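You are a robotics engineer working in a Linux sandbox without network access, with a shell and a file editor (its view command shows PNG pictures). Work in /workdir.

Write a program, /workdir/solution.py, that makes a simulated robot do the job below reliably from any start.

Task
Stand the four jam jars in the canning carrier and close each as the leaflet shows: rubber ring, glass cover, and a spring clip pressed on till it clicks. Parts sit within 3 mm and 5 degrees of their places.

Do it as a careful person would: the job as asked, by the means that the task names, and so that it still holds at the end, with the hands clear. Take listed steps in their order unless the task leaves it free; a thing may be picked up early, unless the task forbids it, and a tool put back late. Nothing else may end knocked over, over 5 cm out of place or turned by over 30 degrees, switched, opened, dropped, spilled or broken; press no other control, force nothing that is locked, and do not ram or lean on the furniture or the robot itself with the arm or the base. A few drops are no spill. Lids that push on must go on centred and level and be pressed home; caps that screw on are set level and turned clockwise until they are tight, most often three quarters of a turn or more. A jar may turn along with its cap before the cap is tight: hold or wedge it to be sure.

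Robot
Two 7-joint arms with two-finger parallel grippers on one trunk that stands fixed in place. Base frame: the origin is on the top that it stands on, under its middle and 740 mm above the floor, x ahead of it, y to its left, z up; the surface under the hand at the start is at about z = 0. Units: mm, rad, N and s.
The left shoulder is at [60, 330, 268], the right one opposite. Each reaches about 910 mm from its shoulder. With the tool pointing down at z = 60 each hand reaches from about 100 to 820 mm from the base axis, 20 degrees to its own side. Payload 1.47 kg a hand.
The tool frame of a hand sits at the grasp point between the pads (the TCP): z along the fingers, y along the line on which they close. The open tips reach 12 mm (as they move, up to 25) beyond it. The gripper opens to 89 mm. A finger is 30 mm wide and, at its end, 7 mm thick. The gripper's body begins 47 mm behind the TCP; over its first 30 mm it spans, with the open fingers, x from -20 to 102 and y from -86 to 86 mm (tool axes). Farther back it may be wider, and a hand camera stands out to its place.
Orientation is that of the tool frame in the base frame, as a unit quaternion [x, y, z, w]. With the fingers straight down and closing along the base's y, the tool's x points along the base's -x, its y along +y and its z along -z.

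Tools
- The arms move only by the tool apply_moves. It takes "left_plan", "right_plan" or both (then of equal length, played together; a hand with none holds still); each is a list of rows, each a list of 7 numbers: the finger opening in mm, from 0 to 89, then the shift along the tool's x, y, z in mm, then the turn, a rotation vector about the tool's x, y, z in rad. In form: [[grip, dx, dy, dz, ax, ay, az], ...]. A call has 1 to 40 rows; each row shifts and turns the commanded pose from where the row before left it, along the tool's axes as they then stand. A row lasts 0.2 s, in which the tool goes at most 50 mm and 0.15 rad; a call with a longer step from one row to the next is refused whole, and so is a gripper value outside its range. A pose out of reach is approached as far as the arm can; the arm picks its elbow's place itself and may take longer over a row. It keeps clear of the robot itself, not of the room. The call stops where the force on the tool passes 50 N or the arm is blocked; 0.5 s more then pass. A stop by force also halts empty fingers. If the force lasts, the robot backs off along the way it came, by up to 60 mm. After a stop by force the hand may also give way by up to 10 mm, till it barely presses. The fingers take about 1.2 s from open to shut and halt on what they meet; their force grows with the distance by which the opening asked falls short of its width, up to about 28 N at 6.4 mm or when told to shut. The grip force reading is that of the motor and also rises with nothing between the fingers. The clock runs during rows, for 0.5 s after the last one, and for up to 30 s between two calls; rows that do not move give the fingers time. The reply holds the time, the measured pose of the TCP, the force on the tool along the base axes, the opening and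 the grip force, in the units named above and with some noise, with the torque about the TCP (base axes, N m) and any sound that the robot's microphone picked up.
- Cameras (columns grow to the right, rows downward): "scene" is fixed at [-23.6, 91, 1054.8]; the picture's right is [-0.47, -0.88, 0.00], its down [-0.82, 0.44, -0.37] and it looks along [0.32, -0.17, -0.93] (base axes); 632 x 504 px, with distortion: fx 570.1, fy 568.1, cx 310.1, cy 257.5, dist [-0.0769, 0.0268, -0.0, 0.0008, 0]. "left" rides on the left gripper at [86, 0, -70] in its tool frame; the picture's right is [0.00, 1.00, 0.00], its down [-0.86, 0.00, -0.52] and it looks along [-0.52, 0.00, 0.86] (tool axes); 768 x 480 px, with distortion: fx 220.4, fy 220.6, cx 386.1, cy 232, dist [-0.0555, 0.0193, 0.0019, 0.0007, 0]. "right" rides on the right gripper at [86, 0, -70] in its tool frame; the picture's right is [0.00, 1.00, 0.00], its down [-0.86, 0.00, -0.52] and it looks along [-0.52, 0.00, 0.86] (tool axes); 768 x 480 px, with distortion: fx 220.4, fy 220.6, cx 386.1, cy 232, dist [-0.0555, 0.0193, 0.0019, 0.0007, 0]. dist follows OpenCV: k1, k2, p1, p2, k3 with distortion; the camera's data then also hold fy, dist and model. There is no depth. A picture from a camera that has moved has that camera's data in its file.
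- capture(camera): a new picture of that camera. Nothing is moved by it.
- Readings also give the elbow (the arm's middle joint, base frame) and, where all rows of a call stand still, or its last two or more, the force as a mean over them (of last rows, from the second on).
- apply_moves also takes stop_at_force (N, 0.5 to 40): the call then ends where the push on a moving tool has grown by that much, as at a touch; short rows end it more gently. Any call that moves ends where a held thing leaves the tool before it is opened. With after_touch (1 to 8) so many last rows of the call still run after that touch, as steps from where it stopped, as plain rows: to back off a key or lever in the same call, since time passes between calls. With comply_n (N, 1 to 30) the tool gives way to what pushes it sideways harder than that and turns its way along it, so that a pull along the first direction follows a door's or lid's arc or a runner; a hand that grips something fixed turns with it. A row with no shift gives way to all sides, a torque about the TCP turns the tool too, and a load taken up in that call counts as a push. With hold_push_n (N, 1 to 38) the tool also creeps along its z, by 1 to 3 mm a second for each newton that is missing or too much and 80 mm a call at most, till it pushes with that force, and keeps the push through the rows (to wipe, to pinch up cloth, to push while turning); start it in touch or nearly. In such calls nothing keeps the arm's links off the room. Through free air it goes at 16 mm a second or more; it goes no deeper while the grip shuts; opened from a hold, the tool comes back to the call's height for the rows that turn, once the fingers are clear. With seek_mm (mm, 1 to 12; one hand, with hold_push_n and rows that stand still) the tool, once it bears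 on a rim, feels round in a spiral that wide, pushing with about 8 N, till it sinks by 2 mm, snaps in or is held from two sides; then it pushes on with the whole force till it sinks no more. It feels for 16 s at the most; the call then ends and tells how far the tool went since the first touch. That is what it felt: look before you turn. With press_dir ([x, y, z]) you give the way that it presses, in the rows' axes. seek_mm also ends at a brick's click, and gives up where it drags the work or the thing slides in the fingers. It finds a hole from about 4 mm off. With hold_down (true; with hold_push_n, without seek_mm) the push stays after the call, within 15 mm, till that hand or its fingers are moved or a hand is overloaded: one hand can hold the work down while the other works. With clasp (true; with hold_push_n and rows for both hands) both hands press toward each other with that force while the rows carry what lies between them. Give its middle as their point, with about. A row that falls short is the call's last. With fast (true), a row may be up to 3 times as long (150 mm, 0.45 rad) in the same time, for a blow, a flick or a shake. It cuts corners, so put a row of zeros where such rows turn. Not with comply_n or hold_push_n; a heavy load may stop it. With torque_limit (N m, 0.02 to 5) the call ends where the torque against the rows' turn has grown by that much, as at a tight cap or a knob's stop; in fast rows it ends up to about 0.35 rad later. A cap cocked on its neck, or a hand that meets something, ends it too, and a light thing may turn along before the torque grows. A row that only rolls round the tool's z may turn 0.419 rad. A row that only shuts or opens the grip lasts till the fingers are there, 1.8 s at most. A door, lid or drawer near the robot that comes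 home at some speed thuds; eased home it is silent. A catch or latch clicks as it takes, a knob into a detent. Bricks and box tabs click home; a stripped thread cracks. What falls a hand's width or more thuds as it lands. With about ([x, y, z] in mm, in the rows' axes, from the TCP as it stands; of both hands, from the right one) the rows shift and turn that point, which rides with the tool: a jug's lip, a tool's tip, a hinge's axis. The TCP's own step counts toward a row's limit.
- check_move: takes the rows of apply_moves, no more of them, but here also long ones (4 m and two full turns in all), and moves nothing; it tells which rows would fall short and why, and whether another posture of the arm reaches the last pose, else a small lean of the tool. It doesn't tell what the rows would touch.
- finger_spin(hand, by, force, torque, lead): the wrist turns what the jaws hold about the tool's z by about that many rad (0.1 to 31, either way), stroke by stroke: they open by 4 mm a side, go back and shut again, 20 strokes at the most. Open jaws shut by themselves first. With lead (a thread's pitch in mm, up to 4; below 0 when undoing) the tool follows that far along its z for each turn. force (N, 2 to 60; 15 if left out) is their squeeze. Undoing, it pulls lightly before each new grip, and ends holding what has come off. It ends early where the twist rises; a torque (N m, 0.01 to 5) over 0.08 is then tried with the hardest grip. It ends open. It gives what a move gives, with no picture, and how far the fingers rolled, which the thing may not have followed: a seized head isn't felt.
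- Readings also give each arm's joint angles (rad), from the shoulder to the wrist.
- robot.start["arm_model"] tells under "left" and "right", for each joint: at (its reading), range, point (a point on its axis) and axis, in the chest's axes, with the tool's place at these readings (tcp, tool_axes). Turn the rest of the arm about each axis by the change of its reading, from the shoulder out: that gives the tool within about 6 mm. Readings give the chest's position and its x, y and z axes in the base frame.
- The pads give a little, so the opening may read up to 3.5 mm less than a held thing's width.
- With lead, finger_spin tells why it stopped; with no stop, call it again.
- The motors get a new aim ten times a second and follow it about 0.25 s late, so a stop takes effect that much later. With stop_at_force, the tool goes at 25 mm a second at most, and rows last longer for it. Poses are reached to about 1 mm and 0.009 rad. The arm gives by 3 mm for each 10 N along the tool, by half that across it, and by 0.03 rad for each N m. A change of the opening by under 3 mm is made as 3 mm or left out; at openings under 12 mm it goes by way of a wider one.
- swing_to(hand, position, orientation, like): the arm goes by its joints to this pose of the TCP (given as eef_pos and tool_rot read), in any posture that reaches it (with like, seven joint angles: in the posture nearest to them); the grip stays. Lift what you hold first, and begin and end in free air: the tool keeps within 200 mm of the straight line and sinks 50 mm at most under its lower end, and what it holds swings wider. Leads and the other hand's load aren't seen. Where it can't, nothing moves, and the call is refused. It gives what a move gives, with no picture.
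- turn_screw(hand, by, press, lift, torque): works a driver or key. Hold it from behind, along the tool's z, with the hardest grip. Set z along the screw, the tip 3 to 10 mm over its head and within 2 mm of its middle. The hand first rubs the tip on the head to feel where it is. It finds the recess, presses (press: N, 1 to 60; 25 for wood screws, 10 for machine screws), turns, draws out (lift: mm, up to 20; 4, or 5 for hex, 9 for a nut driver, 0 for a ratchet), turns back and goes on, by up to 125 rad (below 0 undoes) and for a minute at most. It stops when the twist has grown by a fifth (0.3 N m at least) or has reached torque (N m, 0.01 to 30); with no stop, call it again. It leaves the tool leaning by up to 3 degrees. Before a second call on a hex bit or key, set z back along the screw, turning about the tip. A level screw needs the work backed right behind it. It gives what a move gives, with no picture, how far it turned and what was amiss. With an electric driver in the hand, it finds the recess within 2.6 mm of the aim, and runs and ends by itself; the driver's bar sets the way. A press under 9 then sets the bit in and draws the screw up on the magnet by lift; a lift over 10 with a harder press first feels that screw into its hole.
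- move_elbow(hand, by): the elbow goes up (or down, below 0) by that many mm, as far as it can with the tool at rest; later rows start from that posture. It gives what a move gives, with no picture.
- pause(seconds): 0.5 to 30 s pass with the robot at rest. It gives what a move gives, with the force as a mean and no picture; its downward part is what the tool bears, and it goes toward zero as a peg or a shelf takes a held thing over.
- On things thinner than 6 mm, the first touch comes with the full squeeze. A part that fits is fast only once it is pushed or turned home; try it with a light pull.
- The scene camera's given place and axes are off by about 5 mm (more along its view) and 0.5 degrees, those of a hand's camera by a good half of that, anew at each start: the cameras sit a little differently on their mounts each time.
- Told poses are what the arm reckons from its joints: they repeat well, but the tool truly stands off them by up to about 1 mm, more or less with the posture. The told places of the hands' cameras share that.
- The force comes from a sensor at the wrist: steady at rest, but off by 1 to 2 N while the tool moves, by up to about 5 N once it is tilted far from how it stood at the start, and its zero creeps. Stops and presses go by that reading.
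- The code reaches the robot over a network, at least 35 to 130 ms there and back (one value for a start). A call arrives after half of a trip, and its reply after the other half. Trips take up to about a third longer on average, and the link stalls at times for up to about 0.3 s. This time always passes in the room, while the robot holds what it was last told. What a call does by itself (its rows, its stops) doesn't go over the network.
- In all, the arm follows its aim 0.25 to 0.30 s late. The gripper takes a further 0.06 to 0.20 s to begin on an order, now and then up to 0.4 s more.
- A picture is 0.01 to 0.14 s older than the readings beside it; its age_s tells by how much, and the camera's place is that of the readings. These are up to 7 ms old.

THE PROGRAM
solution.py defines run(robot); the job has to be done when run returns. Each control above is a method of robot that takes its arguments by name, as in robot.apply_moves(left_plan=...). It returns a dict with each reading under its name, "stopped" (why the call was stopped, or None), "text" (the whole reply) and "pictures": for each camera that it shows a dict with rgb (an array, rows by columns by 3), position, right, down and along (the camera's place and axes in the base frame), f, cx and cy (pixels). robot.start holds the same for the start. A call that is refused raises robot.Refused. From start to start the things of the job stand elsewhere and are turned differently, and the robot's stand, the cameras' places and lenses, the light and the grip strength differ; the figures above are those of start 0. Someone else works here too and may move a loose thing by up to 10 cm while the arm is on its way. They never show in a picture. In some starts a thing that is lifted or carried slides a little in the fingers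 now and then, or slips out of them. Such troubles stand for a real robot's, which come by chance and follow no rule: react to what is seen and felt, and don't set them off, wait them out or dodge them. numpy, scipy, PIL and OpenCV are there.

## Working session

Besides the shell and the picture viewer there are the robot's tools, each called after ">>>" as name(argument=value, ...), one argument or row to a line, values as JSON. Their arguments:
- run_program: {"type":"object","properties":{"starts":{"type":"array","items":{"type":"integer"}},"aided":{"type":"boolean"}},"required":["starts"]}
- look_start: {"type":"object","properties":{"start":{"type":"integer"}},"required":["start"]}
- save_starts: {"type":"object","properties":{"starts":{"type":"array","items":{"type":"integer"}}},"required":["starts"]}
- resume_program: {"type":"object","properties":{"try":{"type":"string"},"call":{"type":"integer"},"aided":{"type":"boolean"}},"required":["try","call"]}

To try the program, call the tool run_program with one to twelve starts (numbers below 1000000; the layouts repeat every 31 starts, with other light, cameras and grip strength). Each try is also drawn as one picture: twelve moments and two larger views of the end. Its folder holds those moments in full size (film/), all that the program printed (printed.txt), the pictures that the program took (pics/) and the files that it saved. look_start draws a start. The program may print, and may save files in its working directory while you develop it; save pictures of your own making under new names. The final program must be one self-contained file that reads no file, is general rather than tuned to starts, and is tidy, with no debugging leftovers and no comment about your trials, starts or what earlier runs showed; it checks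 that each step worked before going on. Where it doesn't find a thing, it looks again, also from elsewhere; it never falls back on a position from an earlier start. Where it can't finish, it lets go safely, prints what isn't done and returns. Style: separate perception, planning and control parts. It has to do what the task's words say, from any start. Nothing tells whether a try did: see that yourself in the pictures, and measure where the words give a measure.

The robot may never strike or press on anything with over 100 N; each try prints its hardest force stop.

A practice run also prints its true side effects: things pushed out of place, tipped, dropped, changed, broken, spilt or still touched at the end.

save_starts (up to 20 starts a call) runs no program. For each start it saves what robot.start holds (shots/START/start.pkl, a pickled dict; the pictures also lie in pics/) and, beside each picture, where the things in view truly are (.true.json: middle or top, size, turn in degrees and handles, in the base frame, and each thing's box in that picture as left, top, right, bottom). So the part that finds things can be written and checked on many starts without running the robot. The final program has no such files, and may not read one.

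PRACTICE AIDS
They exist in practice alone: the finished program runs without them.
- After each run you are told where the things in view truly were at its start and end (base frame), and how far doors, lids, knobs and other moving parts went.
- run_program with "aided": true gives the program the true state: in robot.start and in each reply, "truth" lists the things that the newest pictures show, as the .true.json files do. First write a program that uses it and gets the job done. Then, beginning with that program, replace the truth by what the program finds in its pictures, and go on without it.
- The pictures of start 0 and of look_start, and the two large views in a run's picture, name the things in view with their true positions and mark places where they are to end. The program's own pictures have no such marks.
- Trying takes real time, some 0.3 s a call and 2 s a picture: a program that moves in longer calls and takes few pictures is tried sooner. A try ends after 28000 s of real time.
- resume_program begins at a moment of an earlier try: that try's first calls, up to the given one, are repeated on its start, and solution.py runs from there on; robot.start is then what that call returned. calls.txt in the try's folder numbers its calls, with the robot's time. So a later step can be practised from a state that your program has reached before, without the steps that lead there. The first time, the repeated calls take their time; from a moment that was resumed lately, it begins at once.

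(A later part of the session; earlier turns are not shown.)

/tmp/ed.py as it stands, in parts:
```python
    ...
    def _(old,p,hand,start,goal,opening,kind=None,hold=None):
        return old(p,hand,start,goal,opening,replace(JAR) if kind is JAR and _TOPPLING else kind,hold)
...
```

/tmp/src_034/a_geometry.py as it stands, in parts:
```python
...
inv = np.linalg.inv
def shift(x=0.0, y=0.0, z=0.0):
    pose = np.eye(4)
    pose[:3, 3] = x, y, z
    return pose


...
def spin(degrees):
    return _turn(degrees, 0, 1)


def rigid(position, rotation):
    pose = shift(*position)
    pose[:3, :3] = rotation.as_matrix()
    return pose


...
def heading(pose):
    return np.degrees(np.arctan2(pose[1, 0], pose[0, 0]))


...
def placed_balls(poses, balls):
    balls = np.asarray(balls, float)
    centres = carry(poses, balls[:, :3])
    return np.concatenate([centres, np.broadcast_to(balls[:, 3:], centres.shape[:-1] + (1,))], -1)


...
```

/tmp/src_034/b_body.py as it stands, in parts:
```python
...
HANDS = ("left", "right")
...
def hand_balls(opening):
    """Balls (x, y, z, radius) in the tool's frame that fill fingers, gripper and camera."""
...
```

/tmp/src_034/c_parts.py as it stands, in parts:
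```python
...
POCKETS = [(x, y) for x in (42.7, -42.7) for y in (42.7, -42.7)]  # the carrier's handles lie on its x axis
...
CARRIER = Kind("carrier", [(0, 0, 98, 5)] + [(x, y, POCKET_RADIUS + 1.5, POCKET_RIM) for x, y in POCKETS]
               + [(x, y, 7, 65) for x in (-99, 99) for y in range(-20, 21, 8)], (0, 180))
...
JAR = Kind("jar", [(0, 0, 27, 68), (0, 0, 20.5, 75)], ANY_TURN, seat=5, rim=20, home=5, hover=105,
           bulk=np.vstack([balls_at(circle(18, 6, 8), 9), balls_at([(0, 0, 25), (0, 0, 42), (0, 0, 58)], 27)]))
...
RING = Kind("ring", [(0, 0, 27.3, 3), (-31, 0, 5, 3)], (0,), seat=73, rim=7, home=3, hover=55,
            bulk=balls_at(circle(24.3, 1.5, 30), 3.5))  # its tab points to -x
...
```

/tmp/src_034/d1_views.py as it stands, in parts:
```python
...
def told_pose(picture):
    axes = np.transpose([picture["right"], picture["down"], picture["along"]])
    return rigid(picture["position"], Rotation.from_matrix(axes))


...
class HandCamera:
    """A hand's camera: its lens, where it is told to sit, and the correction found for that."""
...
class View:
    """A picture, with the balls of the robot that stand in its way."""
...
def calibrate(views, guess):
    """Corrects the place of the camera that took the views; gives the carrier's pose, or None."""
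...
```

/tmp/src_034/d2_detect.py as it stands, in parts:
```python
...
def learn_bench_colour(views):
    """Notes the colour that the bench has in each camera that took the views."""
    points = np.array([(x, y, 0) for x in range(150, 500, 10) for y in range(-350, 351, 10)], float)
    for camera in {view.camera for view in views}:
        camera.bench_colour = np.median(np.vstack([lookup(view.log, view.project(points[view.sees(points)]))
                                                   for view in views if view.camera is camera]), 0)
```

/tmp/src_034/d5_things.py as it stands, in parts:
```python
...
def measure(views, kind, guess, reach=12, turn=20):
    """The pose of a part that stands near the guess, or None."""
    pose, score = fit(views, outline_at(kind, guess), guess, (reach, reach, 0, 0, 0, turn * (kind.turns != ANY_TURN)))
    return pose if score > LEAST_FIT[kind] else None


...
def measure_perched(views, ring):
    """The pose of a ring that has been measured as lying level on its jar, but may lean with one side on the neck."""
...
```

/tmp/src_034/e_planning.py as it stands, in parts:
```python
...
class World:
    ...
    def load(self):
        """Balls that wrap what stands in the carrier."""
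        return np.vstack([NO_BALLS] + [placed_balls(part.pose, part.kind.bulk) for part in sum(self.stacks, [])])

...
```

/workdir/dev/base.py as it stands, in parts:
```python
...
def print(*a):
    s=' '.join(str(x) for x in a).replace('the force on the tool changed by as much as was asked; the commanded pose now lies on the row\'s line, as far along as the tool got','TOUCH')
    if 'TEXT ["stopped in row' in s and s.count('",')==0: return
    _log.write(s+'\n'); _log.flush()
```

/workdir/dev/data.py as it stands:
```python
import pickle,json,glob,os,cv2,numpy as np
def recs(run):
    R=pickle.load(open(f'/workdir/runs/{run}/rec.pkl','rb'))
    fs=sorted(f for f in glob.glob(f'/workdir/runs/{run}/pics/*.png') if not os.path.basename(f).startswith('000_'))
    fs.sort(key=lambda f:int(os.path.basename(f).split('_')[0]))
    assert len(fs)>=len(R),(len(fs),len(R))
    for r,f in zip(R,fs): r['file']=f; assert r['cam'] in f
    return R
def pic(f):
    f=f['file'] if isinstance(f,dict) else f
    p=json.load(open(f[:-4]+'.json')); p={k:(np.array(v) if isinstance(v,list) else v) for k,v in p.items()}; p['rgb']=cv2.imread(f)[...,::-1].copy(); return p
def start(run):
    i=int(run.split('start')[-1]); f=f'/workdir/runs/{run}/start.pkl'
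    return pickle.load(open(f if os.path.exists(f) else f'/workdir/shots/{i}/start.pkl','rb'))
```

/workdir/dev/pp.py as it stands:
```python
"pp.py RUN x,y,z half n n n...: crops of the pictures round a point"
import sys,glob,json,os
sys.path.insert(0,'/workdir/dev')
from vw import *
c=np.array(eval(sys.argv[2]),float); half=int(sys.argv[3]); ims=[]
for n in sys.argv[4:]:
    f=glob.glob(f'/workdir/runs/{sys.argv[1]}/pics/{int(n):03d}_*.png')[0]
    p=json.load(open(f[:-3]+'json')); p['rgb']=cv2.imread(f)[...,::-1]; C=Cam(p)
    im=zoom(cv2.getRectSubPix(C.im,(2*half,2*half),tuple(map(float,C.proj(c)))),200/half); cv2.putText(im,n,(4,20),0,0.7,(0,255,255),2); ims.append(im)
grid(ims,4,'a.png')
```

View /workdir/view/a.png

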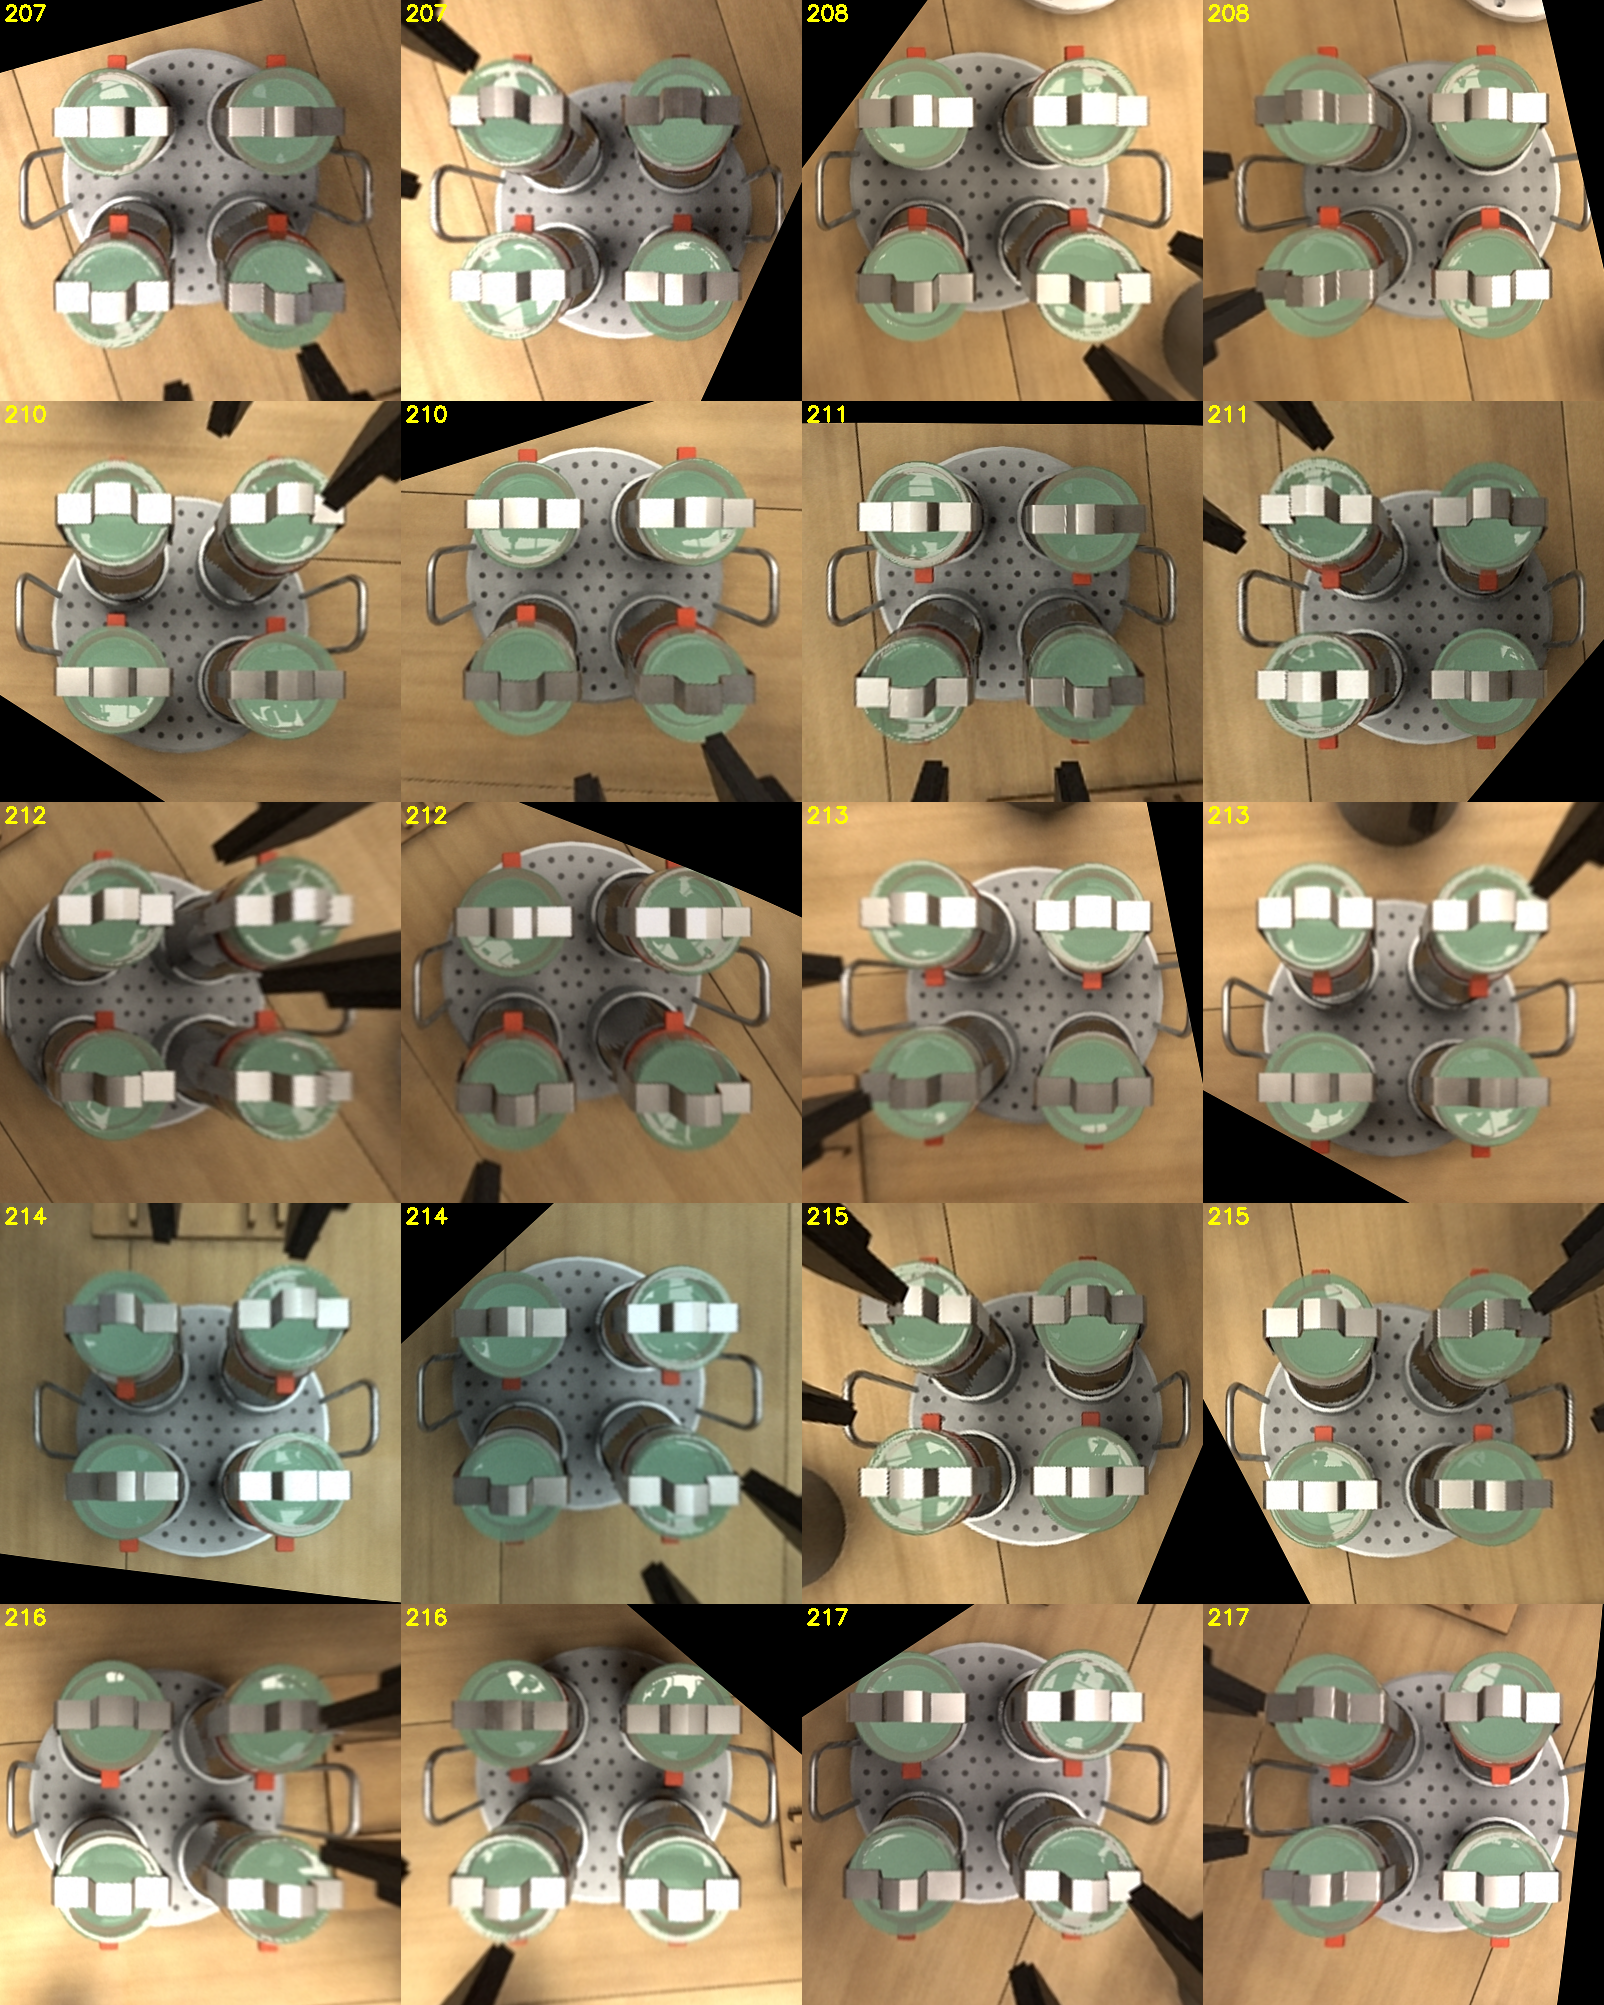

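```bash
cd /workdir && python3 dev/pp.py 034_start209 123,197,75 55 322 352 356 360 366 370 373 375 408 411 415 422 484 487 491 512 && sed -n '323,425p' runs/034_start209/calls.txt | awk '{printf "%s %s %s; ", $1,$2,$4}'
```

```text
323 432.2 capture; 324 437.1 apply_moves; 325 441.5 swing_to; 326 442.6 swing_to; 327 443.6 apply_moves; 328 446.5 apply_moves; 329 446.5 capture; 330 448.3 apply_moves; 331 449.7 apply_moves; 332 449.7 capture; 333 451.3 swing_to; 334 452.3 apply_moves; 335 452.4 capture; 336 455.2 apply_moves; 337 455.3 capture; 338 457.1 apply_moves; 339 457.9 apply_moves; 340 459.3 apply_moves; 341 460.3 apply_moves; 342 461.1 apply_moves; 343 461.9 apply_moves; 344 462.7 apply_moves; 345 463.6 apply_moves; 346 464.4 apply_moves; 347 465.2 apply_moves; 348 466.0 apply_moves; 349 466.8 apply_moves; 350 467.6 apply_moves; 351 468.4 apply_moves; 352 469.2 apply_moves; 353 470.1 apply_moves; 354 470.9 apply_moves; 355 471.7 apply_moves; 356 472.5 apply_moves; 357 473.3 apply_moves; 358 474.1 apply_moves; 359 474.9 apply_moves; 360 475.8 apply_moves; 361 476.7 apply_moves; 362 477.6 apply_moves; 363 478.4 apply_moves; 364 479.2 apply_moves; 365 480.0 apply_moves; 366 480.8 apply_moves; 367 482.7 apply_moves; 368 484.1 apply_moves; 369 484.1 capture; 370 485.6 swing_to; 371 486.6 apply_moves; 372 486.6 capture; 373 487.9 swing_to; 374 491.6 swing_to; 375 492.6 apply_moves; 376 492.7 capture; 377 498.0 apply_moves; 378 502.3 swing_to; 379 503.4 swing_to; 380 504.4 apply_moves; 381 507.3 apply_moves; 382 507.3 capture; 383 509.2 apply_moves; 384 510.6 apply_moves; 385 512.0 apply_moves; 386 512.9 apply_moves; 387 514.9 apply_moves; 388 517.5 swing_to; 389 519.4 apply_moves; 390 519.4 capture; 391 521.8 swing_to; 392 523.6 apply_moves; 393 523.6 capture; 394 525.7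 swing_to; 395 526.7 apply_moves; 396 526.8 capture; 397 528.8 swing_to; 398 529.8 apply_moves; 399 529.8 capture; 400 532.0 swing_to; 401 533.0 apply_moves; 402 533.1 capture; 403 534.8 swing_to; 404 535.8 apply_moves; 405 535.9 capture; 406 537.8 swing_to; 407 538.8 apply_moves; 408 540.8 apply_moves; 409 545.6 swing_to; 410 546.6 apply_moves; 411 546.7 capture; 412 549.0 swing_to; 413 550.0 apply_moves; 414 550.0 capture; 415 552.9 swing_to; 416 553.9 apply_moves; 417 554.0 capture; 418 556.0 swing_to; 419 557.0 apply_moves; 420 557.0 capture; 421 559.2 swing_to; 422 560.2 apply_moves; 423 560.3 capture; 424 561.9 swing_to; 425 562.9 apply_moves; 
```

View /workdir/view/a.png

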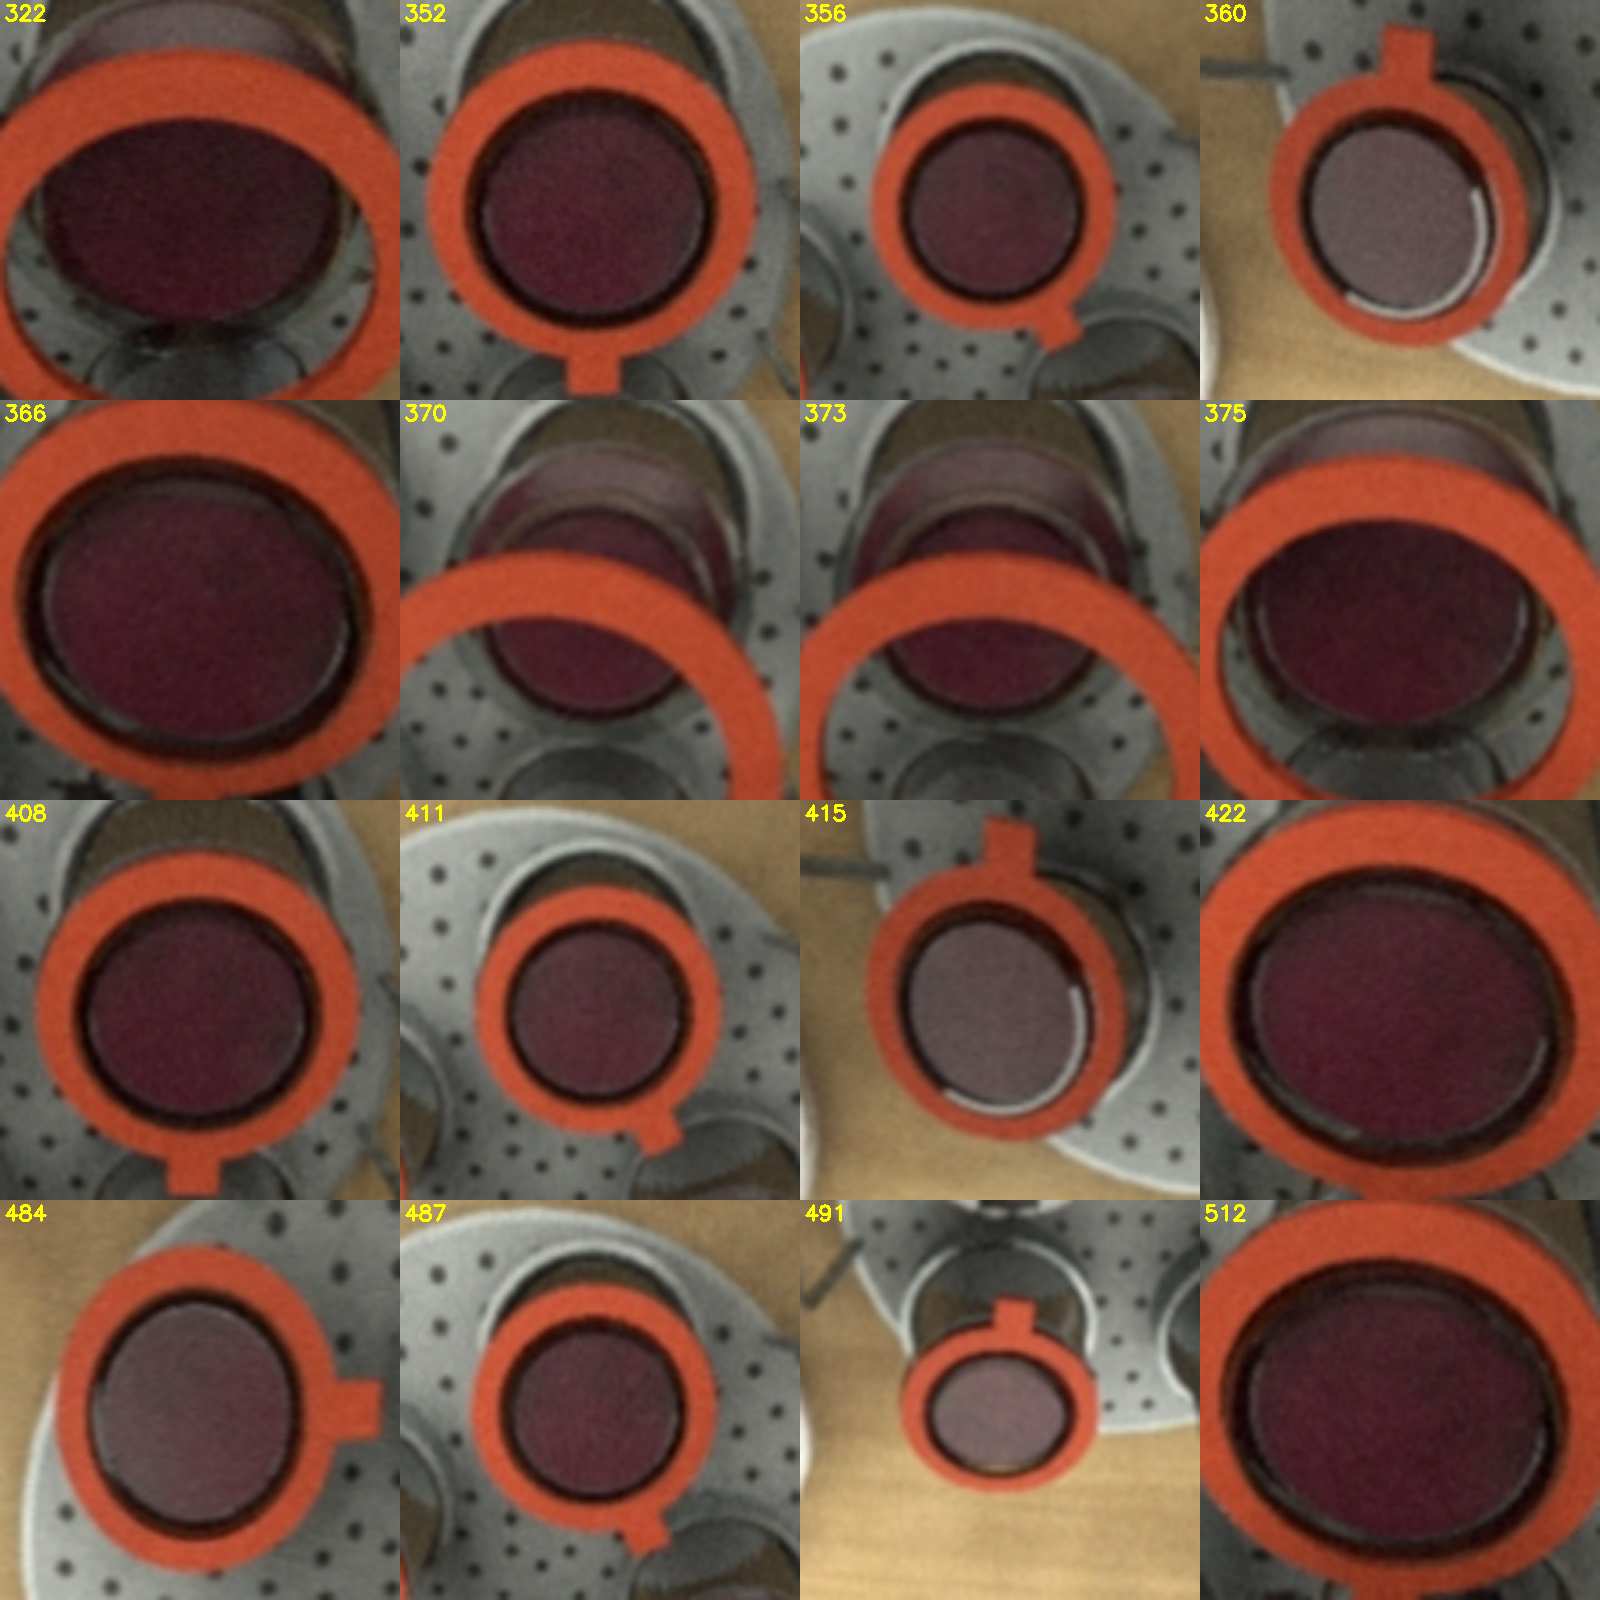

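```bash
cd /workdir && cat dev/env.py; cat runs/034_start209/pics/352_right.json; cat dev/lying.py; ls dev; cat /tmp/t13.py
```

```text
import os,glob,time,sys
os.chdir('/tmp'); sys.path[:0]=['/workdir/dev','/workdir']
from vw import grid,zoom
from data import *
exec(''.join(open(f).read() for f in sorted(glob.glob('/workdir/src/[a-z]*_*.py'))))
exec(open('/workdir/dev/hooks.py').read())
DEBUG=False
np.set_printoptions(precision=2,suppress=True,linewidth=170)
class Run:
    def __init__(s,run):
        s.name=run; s.R=recs(run); s.start=start(run); s.w=World(); s.p=Planner(s.start,s.w)
        for h in HANDS: s.p.rest(h,s.p.parking[h][1])
        s.cam={h:HandCamera(pic(f'/workdir/runs/{run}/pics/000_{h}.png'),s.tool(s.start,h)) for h in HANDS}
        f=f'/workdir/runs/{run}/cal.pkl'
        if os.path.exists(f):
            for h,c in pickle.load(open(f,'rb')).items(): s.cam[h].correction=c
    def tool(s,st,h): return rigid(st[h+'_eef_pos'],Rotation.from_quat(st[h+'_tool_rot']))
    def view(s,r):
        h=r['cam']; st=r['state']; p=pic(r); v=View(p,s.cam[h],s.p.robot_balls(h,np.array(st[h+'_joint angles']),s.tool(st,h),st[h+'_grip_width'])); v.rec=r; v.bgr=p['rgb'][...,::-1].copy(); return v
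    def views(s,tag,h=None): return [s.view(r) for r in s.R if r['tag'].startswith(tag) and h in (None,r['cam'])]
    def truth(s,tag='survey'):
        d={}
        for r in s.R:
            if r['tag'].startswith(tag):
                for t in r['truth'] or []: d[(t['name'],tuple(t['centre']))]=t
        return [t for t in map(from_truth,d.values()) if t]
def runs(pat): return [os.path.basename(r) for r in sorted(glob.glob('/workdir/runs/'+pat))]
def overlay(v,outline,pose,f=3,half=60,col=(0,255,0)):
    g=Gauge(v,outline,pose,0.0001); P=v.project(carry(pose,g.inner)); c=v.project(carry(pose,outline[:,:3])).mean(0).round()
    im=zoom(cv2.getRectSubPix(v.bgr,(2*half+1,2*half+1),tuple(map(float,c))),f)
    for p in ((P-c+half+0.5)*f-0.5): cv2.circle(im,(int(p[0]*16),int(p[1]*16)),10,col,-1,cv2.LINE_AA,4)
    return im
def old(r,n):
    a,b=n.split('/'); L=pickle.load(open(f'/workdir/runs/{a}_start0/{b}.pkl','rb')); h=list(L['pictures'])[0]; p=L['pictures'][h]
    tool=told_pose(p)@inv(r.cam[h].mount); v=View(p,r.cam[h],placed_balls(tool,hand_balls(L.get(h+'_grip_width',60)))); v.bgr=p['rgb'][...,::-1].copy(); v.truth=L.get('truth'); return v
{"position": [71.0, 193.0, 206.9], "right": [-0.0435, 0.999, 0.0024], "down": [0.7748, 0.0322, 0.6314], "along": [0.6308, 0.0294, -0.7754], "f": 220.4, "cx": 386.1, "cy": 232.0, "fy": 220.6, "dist": [-0.0555, 0.0193, 0.0019, 0.0007, 0], "model": "radial", "age_s": 0.017}exec(open('/workdir/dev/env.py').read())
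import re
def cases():
    "(name, views, true pose (heading rough), first guess)"
    out=[]
    for name in runs('031*'):
        r=Run(name); L=open(f'/workdir/runs/{name}/log.txt').read().split('\n'); known={}; n=0
        for l in L:
            m=re.match(r'(\d+) capture',l)
            if m: n=int(m[1])
            if l.startswith('TOPPLE'): h=float(l.split()[-1])+180
            if l.startswith('LYING'):
                for t in eval(l[6:]):
                    if tuple(t['centre']) not in known:
                        known[tuple(t['centre'])]=p=shift(*t['centre'][:2])@spin(h); i=[x['n'] for x in r.R].index(n)
                        out.append((f'{name[-3:]}:{n}',[r.view(x) for x in r.R[i+1:i+4]],p,None))
            m=re.match(r'EXAM JAR (\[[^\]]*\]) -> LYING',l)
            if m:
                g=np.array(eval(m[1])); i=[x['n'] for x in r.R].index(n); T=[tuple(t['centre']) for t in r.R[i]['truth'] if tuple(t['centre']) in known and np.hypot(*(t['centre'][:2]-g))<40]
                if T and sum(o[3] is not None and o[2] is known[T[0]] for o in out)<1: out.append((f'{name[-3:]}:{n}',[r.view(x) for x in r.R[i-3:i+1]],known[T[0]],shift(*g)))
        learn_bench_colour(r.views('survey'))
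    return out
def laid(rows):
    o=np.vstack(rows); return np.c_[carry(JAR_LAID,o[:,:3]),o[:,3:6]@JAR_LAID[:3,:3].T,o[:,6:]]
def wall(r,zs,c): return np.vstack([edge(circle(r,z,36),circle(1,0,36),c,smooth=True) for z in zs])
def end(r,z,way,c): return edge(circle(r,z),circle(0.7,0.7*way),c)[18:55]
base.py
bench.py
bias.py
cal0.pkl
cal0.py
collect.py
data.py
drop_plan.txt
drops.py
ends.py
env.py
ex1.py
ex10.py
ex11.py
ex2.py
ex3.py
ex4.py
ex5.py
ex6.py
ex7.py
ex8.py
ex9.py
ex_ring.py
ex_topple.py
geo0.py
hooks.py
jolts.py
kin0.py
lint.py
live.py
lying.py
nudg.py
ov.py
ov2.py
plain.py
pp.py
probe.py
refit.py
rings.py
rings2.py
score.py
seated.py
show.py
simplan.py
simring.py
slides.py
slips.py
slips2.py
spd.py
strays.py
sub.py
t1.py
t_70.py
t_85.py
t_bias.py
t_cal.py
t_carr.py
t_cov.py
t_det.py
t_early.py
t_fit.py
t_hand.py
t_id.py
t_id2.py
t_insp.py
t_jar.py
t_park.py
t_park2.py
t_ph.py
t_ph2.py
t_pinch.py
t_pinch2.py
t_present.py
t_ref.py
t_ref2.py
t_rescue.py
t_rim.py
t_sclip.py
t_see.py
t_self.py
t_self2.py
t_self3.py
t_self4.py
t_sign.py
t_stock.py
t_stray.py
t_tab.py
t_turn.py
t_up.py
tl.py
topple_starts.txt
undef.py
vw.py
why.py
exec(open('/workdir/dev/lying.py').read())
C=cases()
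def crease(r,z,angles,n=72): return np.vstack([edge(circle(r,z,n),circle(np.cos(a),np.sin(a),n),DARK,smooth=True) for a in np.radians(angles)])
W=[wall(24.2,range(6,64,4),DARK),wall(20.5,[70,72,74],DARK)]
up=range(10,91,10); dn=range(-90,0,10)
var={'old':OUTLINES[LYING_JAR],


}
H=[]
for name in runs('033*'):
    r=Run(name); N=pickle.load(open(f'/workdir/runs/{name}/notes.pkl','rb'))
    for n in N:
        if n['kind']=='LYING_JAR' and n['nv']==1 and n['leeway'][0]==12 and n['truth'] and n['truth']['tilt']>45:
            H.append((r.view(r.R[n['rec']]),shift(*n['truth']['centre'][:2])@spin(heading(n['pose']))))
print(len(H))
for k,O in var.items():
    out=[]
    for v,p in H:
        q,s=fit([v],O,p@shift(2,-1),(12,12,0,0,0,20)); out.append((s,*(inv(p)@q)[:2,3]))
    out=np.array(out); print(k,'hover score',np.sort(out[:,0])[[0,1,2,len(out)//2]].round(2),'err x',np.sort(np.abs(out[:,1]))[-5:].round(1),'y',np.abs(out[:,2]).max().round(1),flush=True)
    out=[]
    for name,V,p,g in C:
        q,s=fit(V,O,p,(8,8,0,0,0,25)); q2,s2=fit(V,O,q@spin(180),(8,8,0,0,0,5))
        out.append((s,s-s2,np.linalg.norm((inv(q)@p)[:2,3])))
    out=np.array(out); print(k,'score',out[:,0].min().round(3),out[:,0].mean().round(3),'margin',np.sort(out[:,1]).round(3),'err',out[:,2].max().round(1),flush=True)
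```

```bash
cd /workdir && cat > dev/off.py <<'EOF'
exec(open('/workdir/dev/env.py').read())
import json
class Plain:
    "views of a run without hooks"
    def __init__(s,run,cal,carrier):
        s.run=run; s.F={}
        for f in glob.glob(f'/workdir/runs/{run}/pics/*_[lr]*.png'):
            n=int(os.path.basename(f).split('_')[0]); s.F[n if n else os.path.basename(f)[4:-4]]=f
        s.cam={}
        for h in HANDS:
            p=s.pic(h); y,d,al=(np.array(p[k]) for k in ('right','down','along'))
            a=np.arctan2(0.52,0.86); x=-np.cos(a)*d-np.sin(a)*al; z=-np.sin(a)*d+np.cos(a)*al
            tool=rigid(np.array(p['position'])-86*x+70*z,Rotation.from_matrix(np.c_[x,y,z]))
            s.cam[h]=HandCamera(p,tool)
        first=sorted(k for k in s.F if isinstance(k,int))[:12]
        learn_bench_colour([s.V(n) for n in first])
        s.carrier=shift(*carrier[:2])@spin(carrier[2])
        for ns in cal:
            c=calibrate([s.V(n) for n in ns],s.carrier); print('cal',None if c is None else (c[:2,3],round(heading(c),1)))
            if c is not None: s.carrier=c
    def pic(s,n):
        f=s.F[n]; p=json.load(open(f[:-3]+'json')); p['rgb']=cv2.imread(f)[...,::-1]; return p
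    def V(s,n,width=88):
        p=s.pic(n); cam=s.cam['left' if 'left' in s.F[n] else 'right']
        v=View(p,cam,placed_balls(told_pose(p)@inv(cam.mount),hand_balls(width))); v.bgr=p['rgb'][...,::-1].copy(); return v
def say(p): return None if p is None else '(%.1f %.1f %.1f | %.1f tilt %.1f)'%(*p[:3,3],heading(p),np.degrees(np.arccos(min(1,p[2,2]))))
EOF
cat > /tmp/t20.py <<'EOF'
exec(open('/workdir/dev/off.py').read())
r=Plain('034_start209',[(56,60,63),(72,76,80)],(167,156,92))
print([r.cam[h].correction[:3,3] for h in HANDS])
for x,y in POCKETS: print(say(r.carrier@shift(x,y)))
g=shift(123,197,73)@spin(heading(r.carrier)+90)
for ns in [(352,),(356,),(360,),(352,356,360),(408,),(408,411,415),(484,487,491)]:
    V=[r.V(n,20) for n in ns]; p=measure(V,RING,g,8,15); print(ns,say(p),'perched',say(measure_perched(V,p)))
for ns in [(252,),(320,),(320,322),(373,),(373,375)]:
    V=[r.V(n,20) for n in ns]; p=measure(V,JAR,shift(123,197,5),5,3); print(ns,'jar',say(p), say(measure(V,CARRIER,r.carrier,5,3)))
EOF
python3 /tmp/t20.py
```

```text
cal (array([166.17, 155.59]), np.float64(92.3))
cal (array([167.59, 156.31]), np.float64(91.7))
[array([-0.48,  3.  , -5.08]), array([ 0.09, -2.32,  0.96])]
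(123.7 197.8 0.0 | 91.7 tilt 0.0)
(209.0 200.2 0.0 | 91.7 tilt 0.0)
(126.1 112.4 0.0 | 91.7 tilt 0.0)
(211.5 114.9 0.0 | 91.7 tilt 0.0)
(352,) (122.8 196.2 73.0 | -176.6 tilt 0.0) perched (122.8 196.2 73.0 | -176.6 tilt 0.0)
(356,) (122.6 196.5 73.0 | -177.3 tilt 0.0) perched (121.7 197.1 77.2 | -177.3 tilt 10.1)
(360,) (122.5 195.9 73.0 | -176.6 tilt 0.0) perched (123.2 194.3 77.1 | -177.8 tilt 10.1)
(352, 356, 360) (122.6 196.1 73.0 | -176.8 tilt 0.0) perched (122.3 195.7 75.4 | -176.4 tilt 8.2)
(408,) (123.7 197.3 73.0 | -179.0 tilt 0.0) perched (123.7 197.3 73.0 | -179.0 tilt 0.0)
(408, 411, 415) (123.7 197.0 73.0 | -178.8 tilt 0.0) perched (123.5 196.8 75.3 | -178.8 tilt 9.2)
(484, 487, 491) (122.9 196.0 73.0 | 177.3 tilt 0.0) perched (122.9 196.0 73.0 | 177.3 tilt 0.0)
(252,) jar (121.5 197.7 5.0 | 0.0 tilt 0.0) (165.4 157.8 0.0 | 91.7 tilt 0.0)
(320,) jar (120.3 196.3 5.0 | 0.0 tilt 0.0) (166.0 156.2 0.0 | 92.2 tilt 0.0)
(320, 322) jar (120.3 196.4 5.0 | 0.0 tilt 0.0) (166.2 156.2 0.0 | 92.3 tilt 0.0)
(373,) jar (123.4 197.9 5.0 | 0.0 tilt 0.0) (165.9 156.0 0.0 | 92.3 tilt 0.0)
(373, 375) jar (121.2 196.6 5.0 | 0.0 tilt 0.0) (166.1 156.1 0.0 | 92.3 tilt 0.0)
```

```bash
cd /workdir && cat dev/rings.py dev/rings2.py dev/t_insp.py; cat dev/hooks.py | head -150; ls runs | awk -F_ '{print $1}' | uniq -c; du -sh runs; df -h /workdir | tail -1
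```

```text
"rings PAT : ring placements (hook and level)"
import sys,glob,re,numpy as np
for d in sorted(glob.glob('/workdir/runs/'+sys.argv[1])):
    L=open(d+'/log.txt').read().split('\n'); cur=None
    for i,l in enumerate(L):
        if l.startswith('MOVE'):
            w=l.split(); cur=dict(n=i+1,s=w[1][0]+w[w.index('tilt')+1]+'*'*('73.0] ->' in l),h=[],off='',F=[],calls=0) if w[2]=='ring' and 'seat' in w else None
        if cur is None: continue
        m=re.match(r'(\d+) apply . \[([^\]]*)\] F \[([^\]]*)\]',l)
        if m and cur['h']: cur['F'].append(eval(m[3]))
        if l.startswith('OFFSET'): cur['off']=l[7:]
        if l.startswith('HIGH ring'): cur['h'].append('%.1f'%float(l.split()[2]))
        if l.startswith(('PLACED','ASKEW','TROUBLE')):
            F=np.array(cur['F'] or [[0,0,0]]); F=F-np.median(F,0)
            print(d[-3:],cur['n'],cur['s'],'off',cur['off'],':',' '.join(cur['h']),'n',len(F),'lat %.1f z %.1f'%(np.hypot(*F[:,:2].T).max(),F[:,2].max()),l[:50]); cur=None
"rings2 PAT : load profile while a level ring goes over the neck"
import sys,glob,re,numpy as np
for d in sorted(sum((glob.glob('/workdir/runs/'+p) for p in sys.argv[1:]),[])):
    try: L=open(d+'/log.txt').read().split('\n')
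    except: continue
    cur=None
    for i,l in enumerate(L):
        if l.startswith('MOVE'):
            w=l.split(); cur=dict(n=i+1,s=w[1][0]+w[w.index('tilt')+1]+'*'*('73.0] ->' in l),tries=[],pts=[]) if w[2]=='ring' and 'seat' in w else None
        if cur is None: continue
        m=re.match(r'(\d+) apply . \[([^\]]*)\] F \[([^\]]*)\]',l)
        if m: cur['pts'].append((eval(m[2]),eval(m[3])))
        if 'capture' in l: cur['pts']=[]
        if l.startswith('HIGH ring'):
            h=float(l.split()[2]); P=cur['pts']; z0=P[-1][0][2]-h; k=max(j for j,p in enumerate(P) if p[0][2]-z0>9.3 or j==0); f0=np.array(P[k][1])
            if h<3: cur['tries'].append('['+' '.join('%.0f:%.1f'%(p[0][2]-z0,p[1][2]-f0[2]) for p in P[k+1:] if p[1][2]-f0[2]>0.55)+']')
            else: cur['tries'].append('%.0f'%h)
            cur['pts']=[]
        if l.startswith(('PLACED','ASKEW','TROUBLE')):
            s=' '.join(cur['tries'])
            if l[0]!='P' or re.search(r'[2-9]:',s) or len(cur['tries'])>1: print(d[-3:],cur['s'],s[:130],l[:30] if l[0]=='T' else l[:1])
            else: print('.',end='')
            cur=None
"t_insp.py PAT kind: measured vs true offsets at inspections"
import sys,glob,pickle,re,numpy as np
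kind=sys.argv[2]; rows=[]
for d in sorted(glob.glob('/workdir/runs/'+sys.argv[1])):
    try: R={r['n']:r for r in pickle.load(open(d+'/rec.pkl','rb'))}
    except Exception: continue
    n=0; last=None; z=None
    for l in open(d+'/log.txt'):
        w=l.split()
        if w and w[0].isdigit():
            if w[1]=='capture': n=int(w[0])
        if w[:2]==['see',kind]: last=l
        if w[:2] in(['PLACED',kind],['ASKEW',kind]):
            T=R[n]['truth']
            if not T: continue
            C=[t for t in T if 'carrier' in t['name']][0]; a=np.radians(C['yaw']); Rm=np.array([[np.cos(a),-np.sin(a)],[np.sin(a),np.cos(a)]])
            dd=np.array(eval(re.search(r' d (\[.*?\])',last)[1]))[:2]; e=np.array(eval(re.search(r'err (\[.*?\])',last)[1]))
            tool=np.array(R[n]['state'][R[n]['cam']+'_eef_pos'][:2])
            if w[0]=='PLACED': m=tool
            S=[t for t in T if {'ring':'seal','jar':'jam'}.get(kind,kind) in t['name'] and t['centre'][2]>40]
            if w[0]=='PLACED': t=min(S,key=lambda t:np.linalg.norm(t['centre'][:2]-tool)); m=t['centre']
            else: t=min(S,key=lambda t:np.linalg.norm(t['centre'][:2]-tool))
            J=min([j for j in T if 'jam' in j['name']],key=lambda j:np.linalg.norm(np.subtract(j['centre'],t['centre'])[:2]))
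            def off(t):
                p=Rm.T@(np.array(t['centre'][:2])-C['centre'][:2]); return p-42.7*np.sign(p)
            rows.append((d[-12:],n,w[0],np.hypot(*dd),np.hypot(*off(t)),np.hypot(*off(J)),np.hypot(*e[:2]),t['centre'][2],t['tilt']))
for r in rows:
    if r[2]=='ASKEW' or r[4]>2.2: print(r[0],r[1],r[2],'meas %.1f true %.1f jar %.1f err %.1f z %s tilt %s'%r[3:])
A=np.array([r[3:7] for r in rows]); print(len(A),'mean',A.mean(0).round(2),'p95',np.percentile(A,95,axis=0).round(2),'corr',np.corrcoef(A[:,0],A[:,1])[0,1].round(2))

# ---- development hooks ----
import os, pickle, time, sys, json, builtins, traceback
_log=open('log.txt','w'); _t0=time.time(); _REC=[]; TRUTH={}
def log(*a):
    _log.write(' '.join(str(np.round(x,2).tolist()) if isinstance(x,(np.ndarray,float,np.floating)) else str(x) for x in a)+'\n'); _log.flush()
class Spy:
    "records the calls and keeps the truth"
    def __init__(s,r): s.r=r; s.start=r.start; s.Refused=r.Refused; s.n=0; s.state=r.start; s.tag=''; s.truth=r.start.get('truth')
    def __getattr__(s,name):
        f=getattr(s.r,name)
        def g(**k):
            s.n+=1
            try: L=f(**k)
            except s.Refused as e: log(s.n,name,'REFUSED',e,k); raise
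            if name=='capture':
                s.truth=L.get('truth'); _REC.append(dict(n=s.n,cam=k['camera'],tag=s.tag,truth=s.truth,state={a:b for a,b in s.state.items() if a not in('pictures','arm_model','truth','text')}))
                pickle.dump(_REC,open('rec.pkl','wb')); log(s.n,'capture',k['camera'],s.tag)
            elif 't' in L:
                s.state=L; h=k.get('hand') or ('left' if 'left_plan' in k else 'right')
                x=''
                if name=='swing_to': x=f"dq {np.abs(np.array(L[h+'_joint angles'])-k['like']).max():.2f} q {L[h+'_joint angles']}"
                log(s.n,name[:5],h[0],L[h+'_eef_pos'],'F',L[h+'_contact_force'],'w',L[h+'_grip_width'],L[h+'_gripper_force'],'t',L['t'],round(time.time()-_t0),x,('STOP '+L['stopped'][:120]) if L['stopped'] else '',L.get('heard',''))
            return L
        return g
def from_truth(t):
    x,y,z=t['centre']; n=t['name']; a=t['yaw']; z0=t['foot_top_z'][0]
    if 'carrier' in n: return Thing(CARRIER,shift(x,y)@spin(a))
    if 'jar' in n: return Thing(JAR,shift(x,y,z0))
    if 'cover' in n: return Thing(COVER,shift(x,y,z0))
    if 'sealing' in n: return Thing(RING,shift(x,y,z0)@spin(a+90)@shift(4))
    if 'clip' in n: return Thing(LYING_CLIP,shift(x,y,0)@spin(a+90)@shift(18.5))
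class HullRoom:
    def __init__(s,things,m=200):
        pts=np.array([t.pose[:2,3] for t in things]+[(60,330),(60,-330),(-200,330),(-200,-330)],np.float32)
        from scipy.spatial import ConvexHull
        s.m=m; s.eq=ConvexHull(pts).equations; s.rings=np.array([t.pose[:2,3] for t in things if t.kind is RING])
    def gaps(s,b): return s.m-(b[...,:2]@s.eq[:,:2].T+s.eq[:,2]).max(-1)-b[...,3]
    def bare_around(s,p): return np.minimum(40-(p@s.eq[:,:2].T+s.eq[:,2]).max(-1), np.abs(p[:,None]-s.rings).max(-1).min(1)-42)
def start_number(): return int(os.getcwd().split('start')[-1])
def shots_truth(i):
    out={}
    for c in ('scene','left','right'):
        for t in json.load(open(f'/workdir/shots/{i%31}/pics/000_{c}.true.json'))['things']: out[(t['name'],tuple(t['centre']))]=t
    return list(out.values())
def note(*a): pass
def lean(pose): return np.degrees(np.arccos(np.clip(pose[..., 2, 2], -1, 1)))
      1 003
      1 004
      1 005
      1 006
      1 007
      1 008
      1 009
      1 010
      1 011
     10 012
      2 013
      1 014
      4 015
      2 016
      6 017
      1 018
      1 019
      3 020
      4 021
      8 022
      8 023
      8 024
      8 025
      8 026
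      8 027
      4 028
      4 029
      6 030
      4 031
      6 032
      6 033
     12 034
4.2G	runs
/dev/vda        252G  5.9G   76G   8% /
```

```bash
cd /workdir && sed -n '150,400p' dev/hooks.py; grep -l "ASKEW ring" runs/0[23]*/log.txt; grep -c . /dev/null; grep -h "ASKEW" runs/02[4-9]*/log.txt runs/03*/log.txt | awk '{print $2}' | sort | uniq -c; grep -ln "perched" dev/*.py /tmp/*.py; for d in runs/02[0-9]* runs/03*; do n=$(ls $d/pics 2>/dev/null | wc -l); [ $n -gt 0 ] && echo -n "$(basename $d):$n "; done
```

```text
runs/023_start85/log.txt
runs/024_start115/log.txt
runs/025_start110/log.txt
runs/027_start135/log.txt
runs/029_start157/log.txt
runs/029_start159/log.txt
runs/029_start166/log.txt
runs/030_start157/log.txt
runs/030_start161/log.txt
0
      5 cover
      3 jar
     14 ring
/tmp/before_wrap.py
/tmp/t1.py
/tmp/t20.py
028_start157:46 028_start159:46 028_start161:52 028_start166:192 029_start157:752 029_start159:694 029_start161:468 029_start166:372 030_start157:288 030_start159:278 030_start161:294 030_start170:122 030_start171:158 030_start172:122 031_start170:1350 031_start171:252 031_start172:670 031_start173:174 032_start200:344 032_start201:356 032_start202:474 032_start203:508 032_start204:338 032_start205:346 033_start170:236 033_start171:240 033_start172:236 033_start173:172 033_start174:282 033_start175:256 034_start206:806 034_start207:314 034_start208:344 034_start209:706 034_start210:372 034_start211:448 034_start212:344 034_start213:338 034_start214:390 034_start215:314 034_start216:384 034_start217:386 
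```

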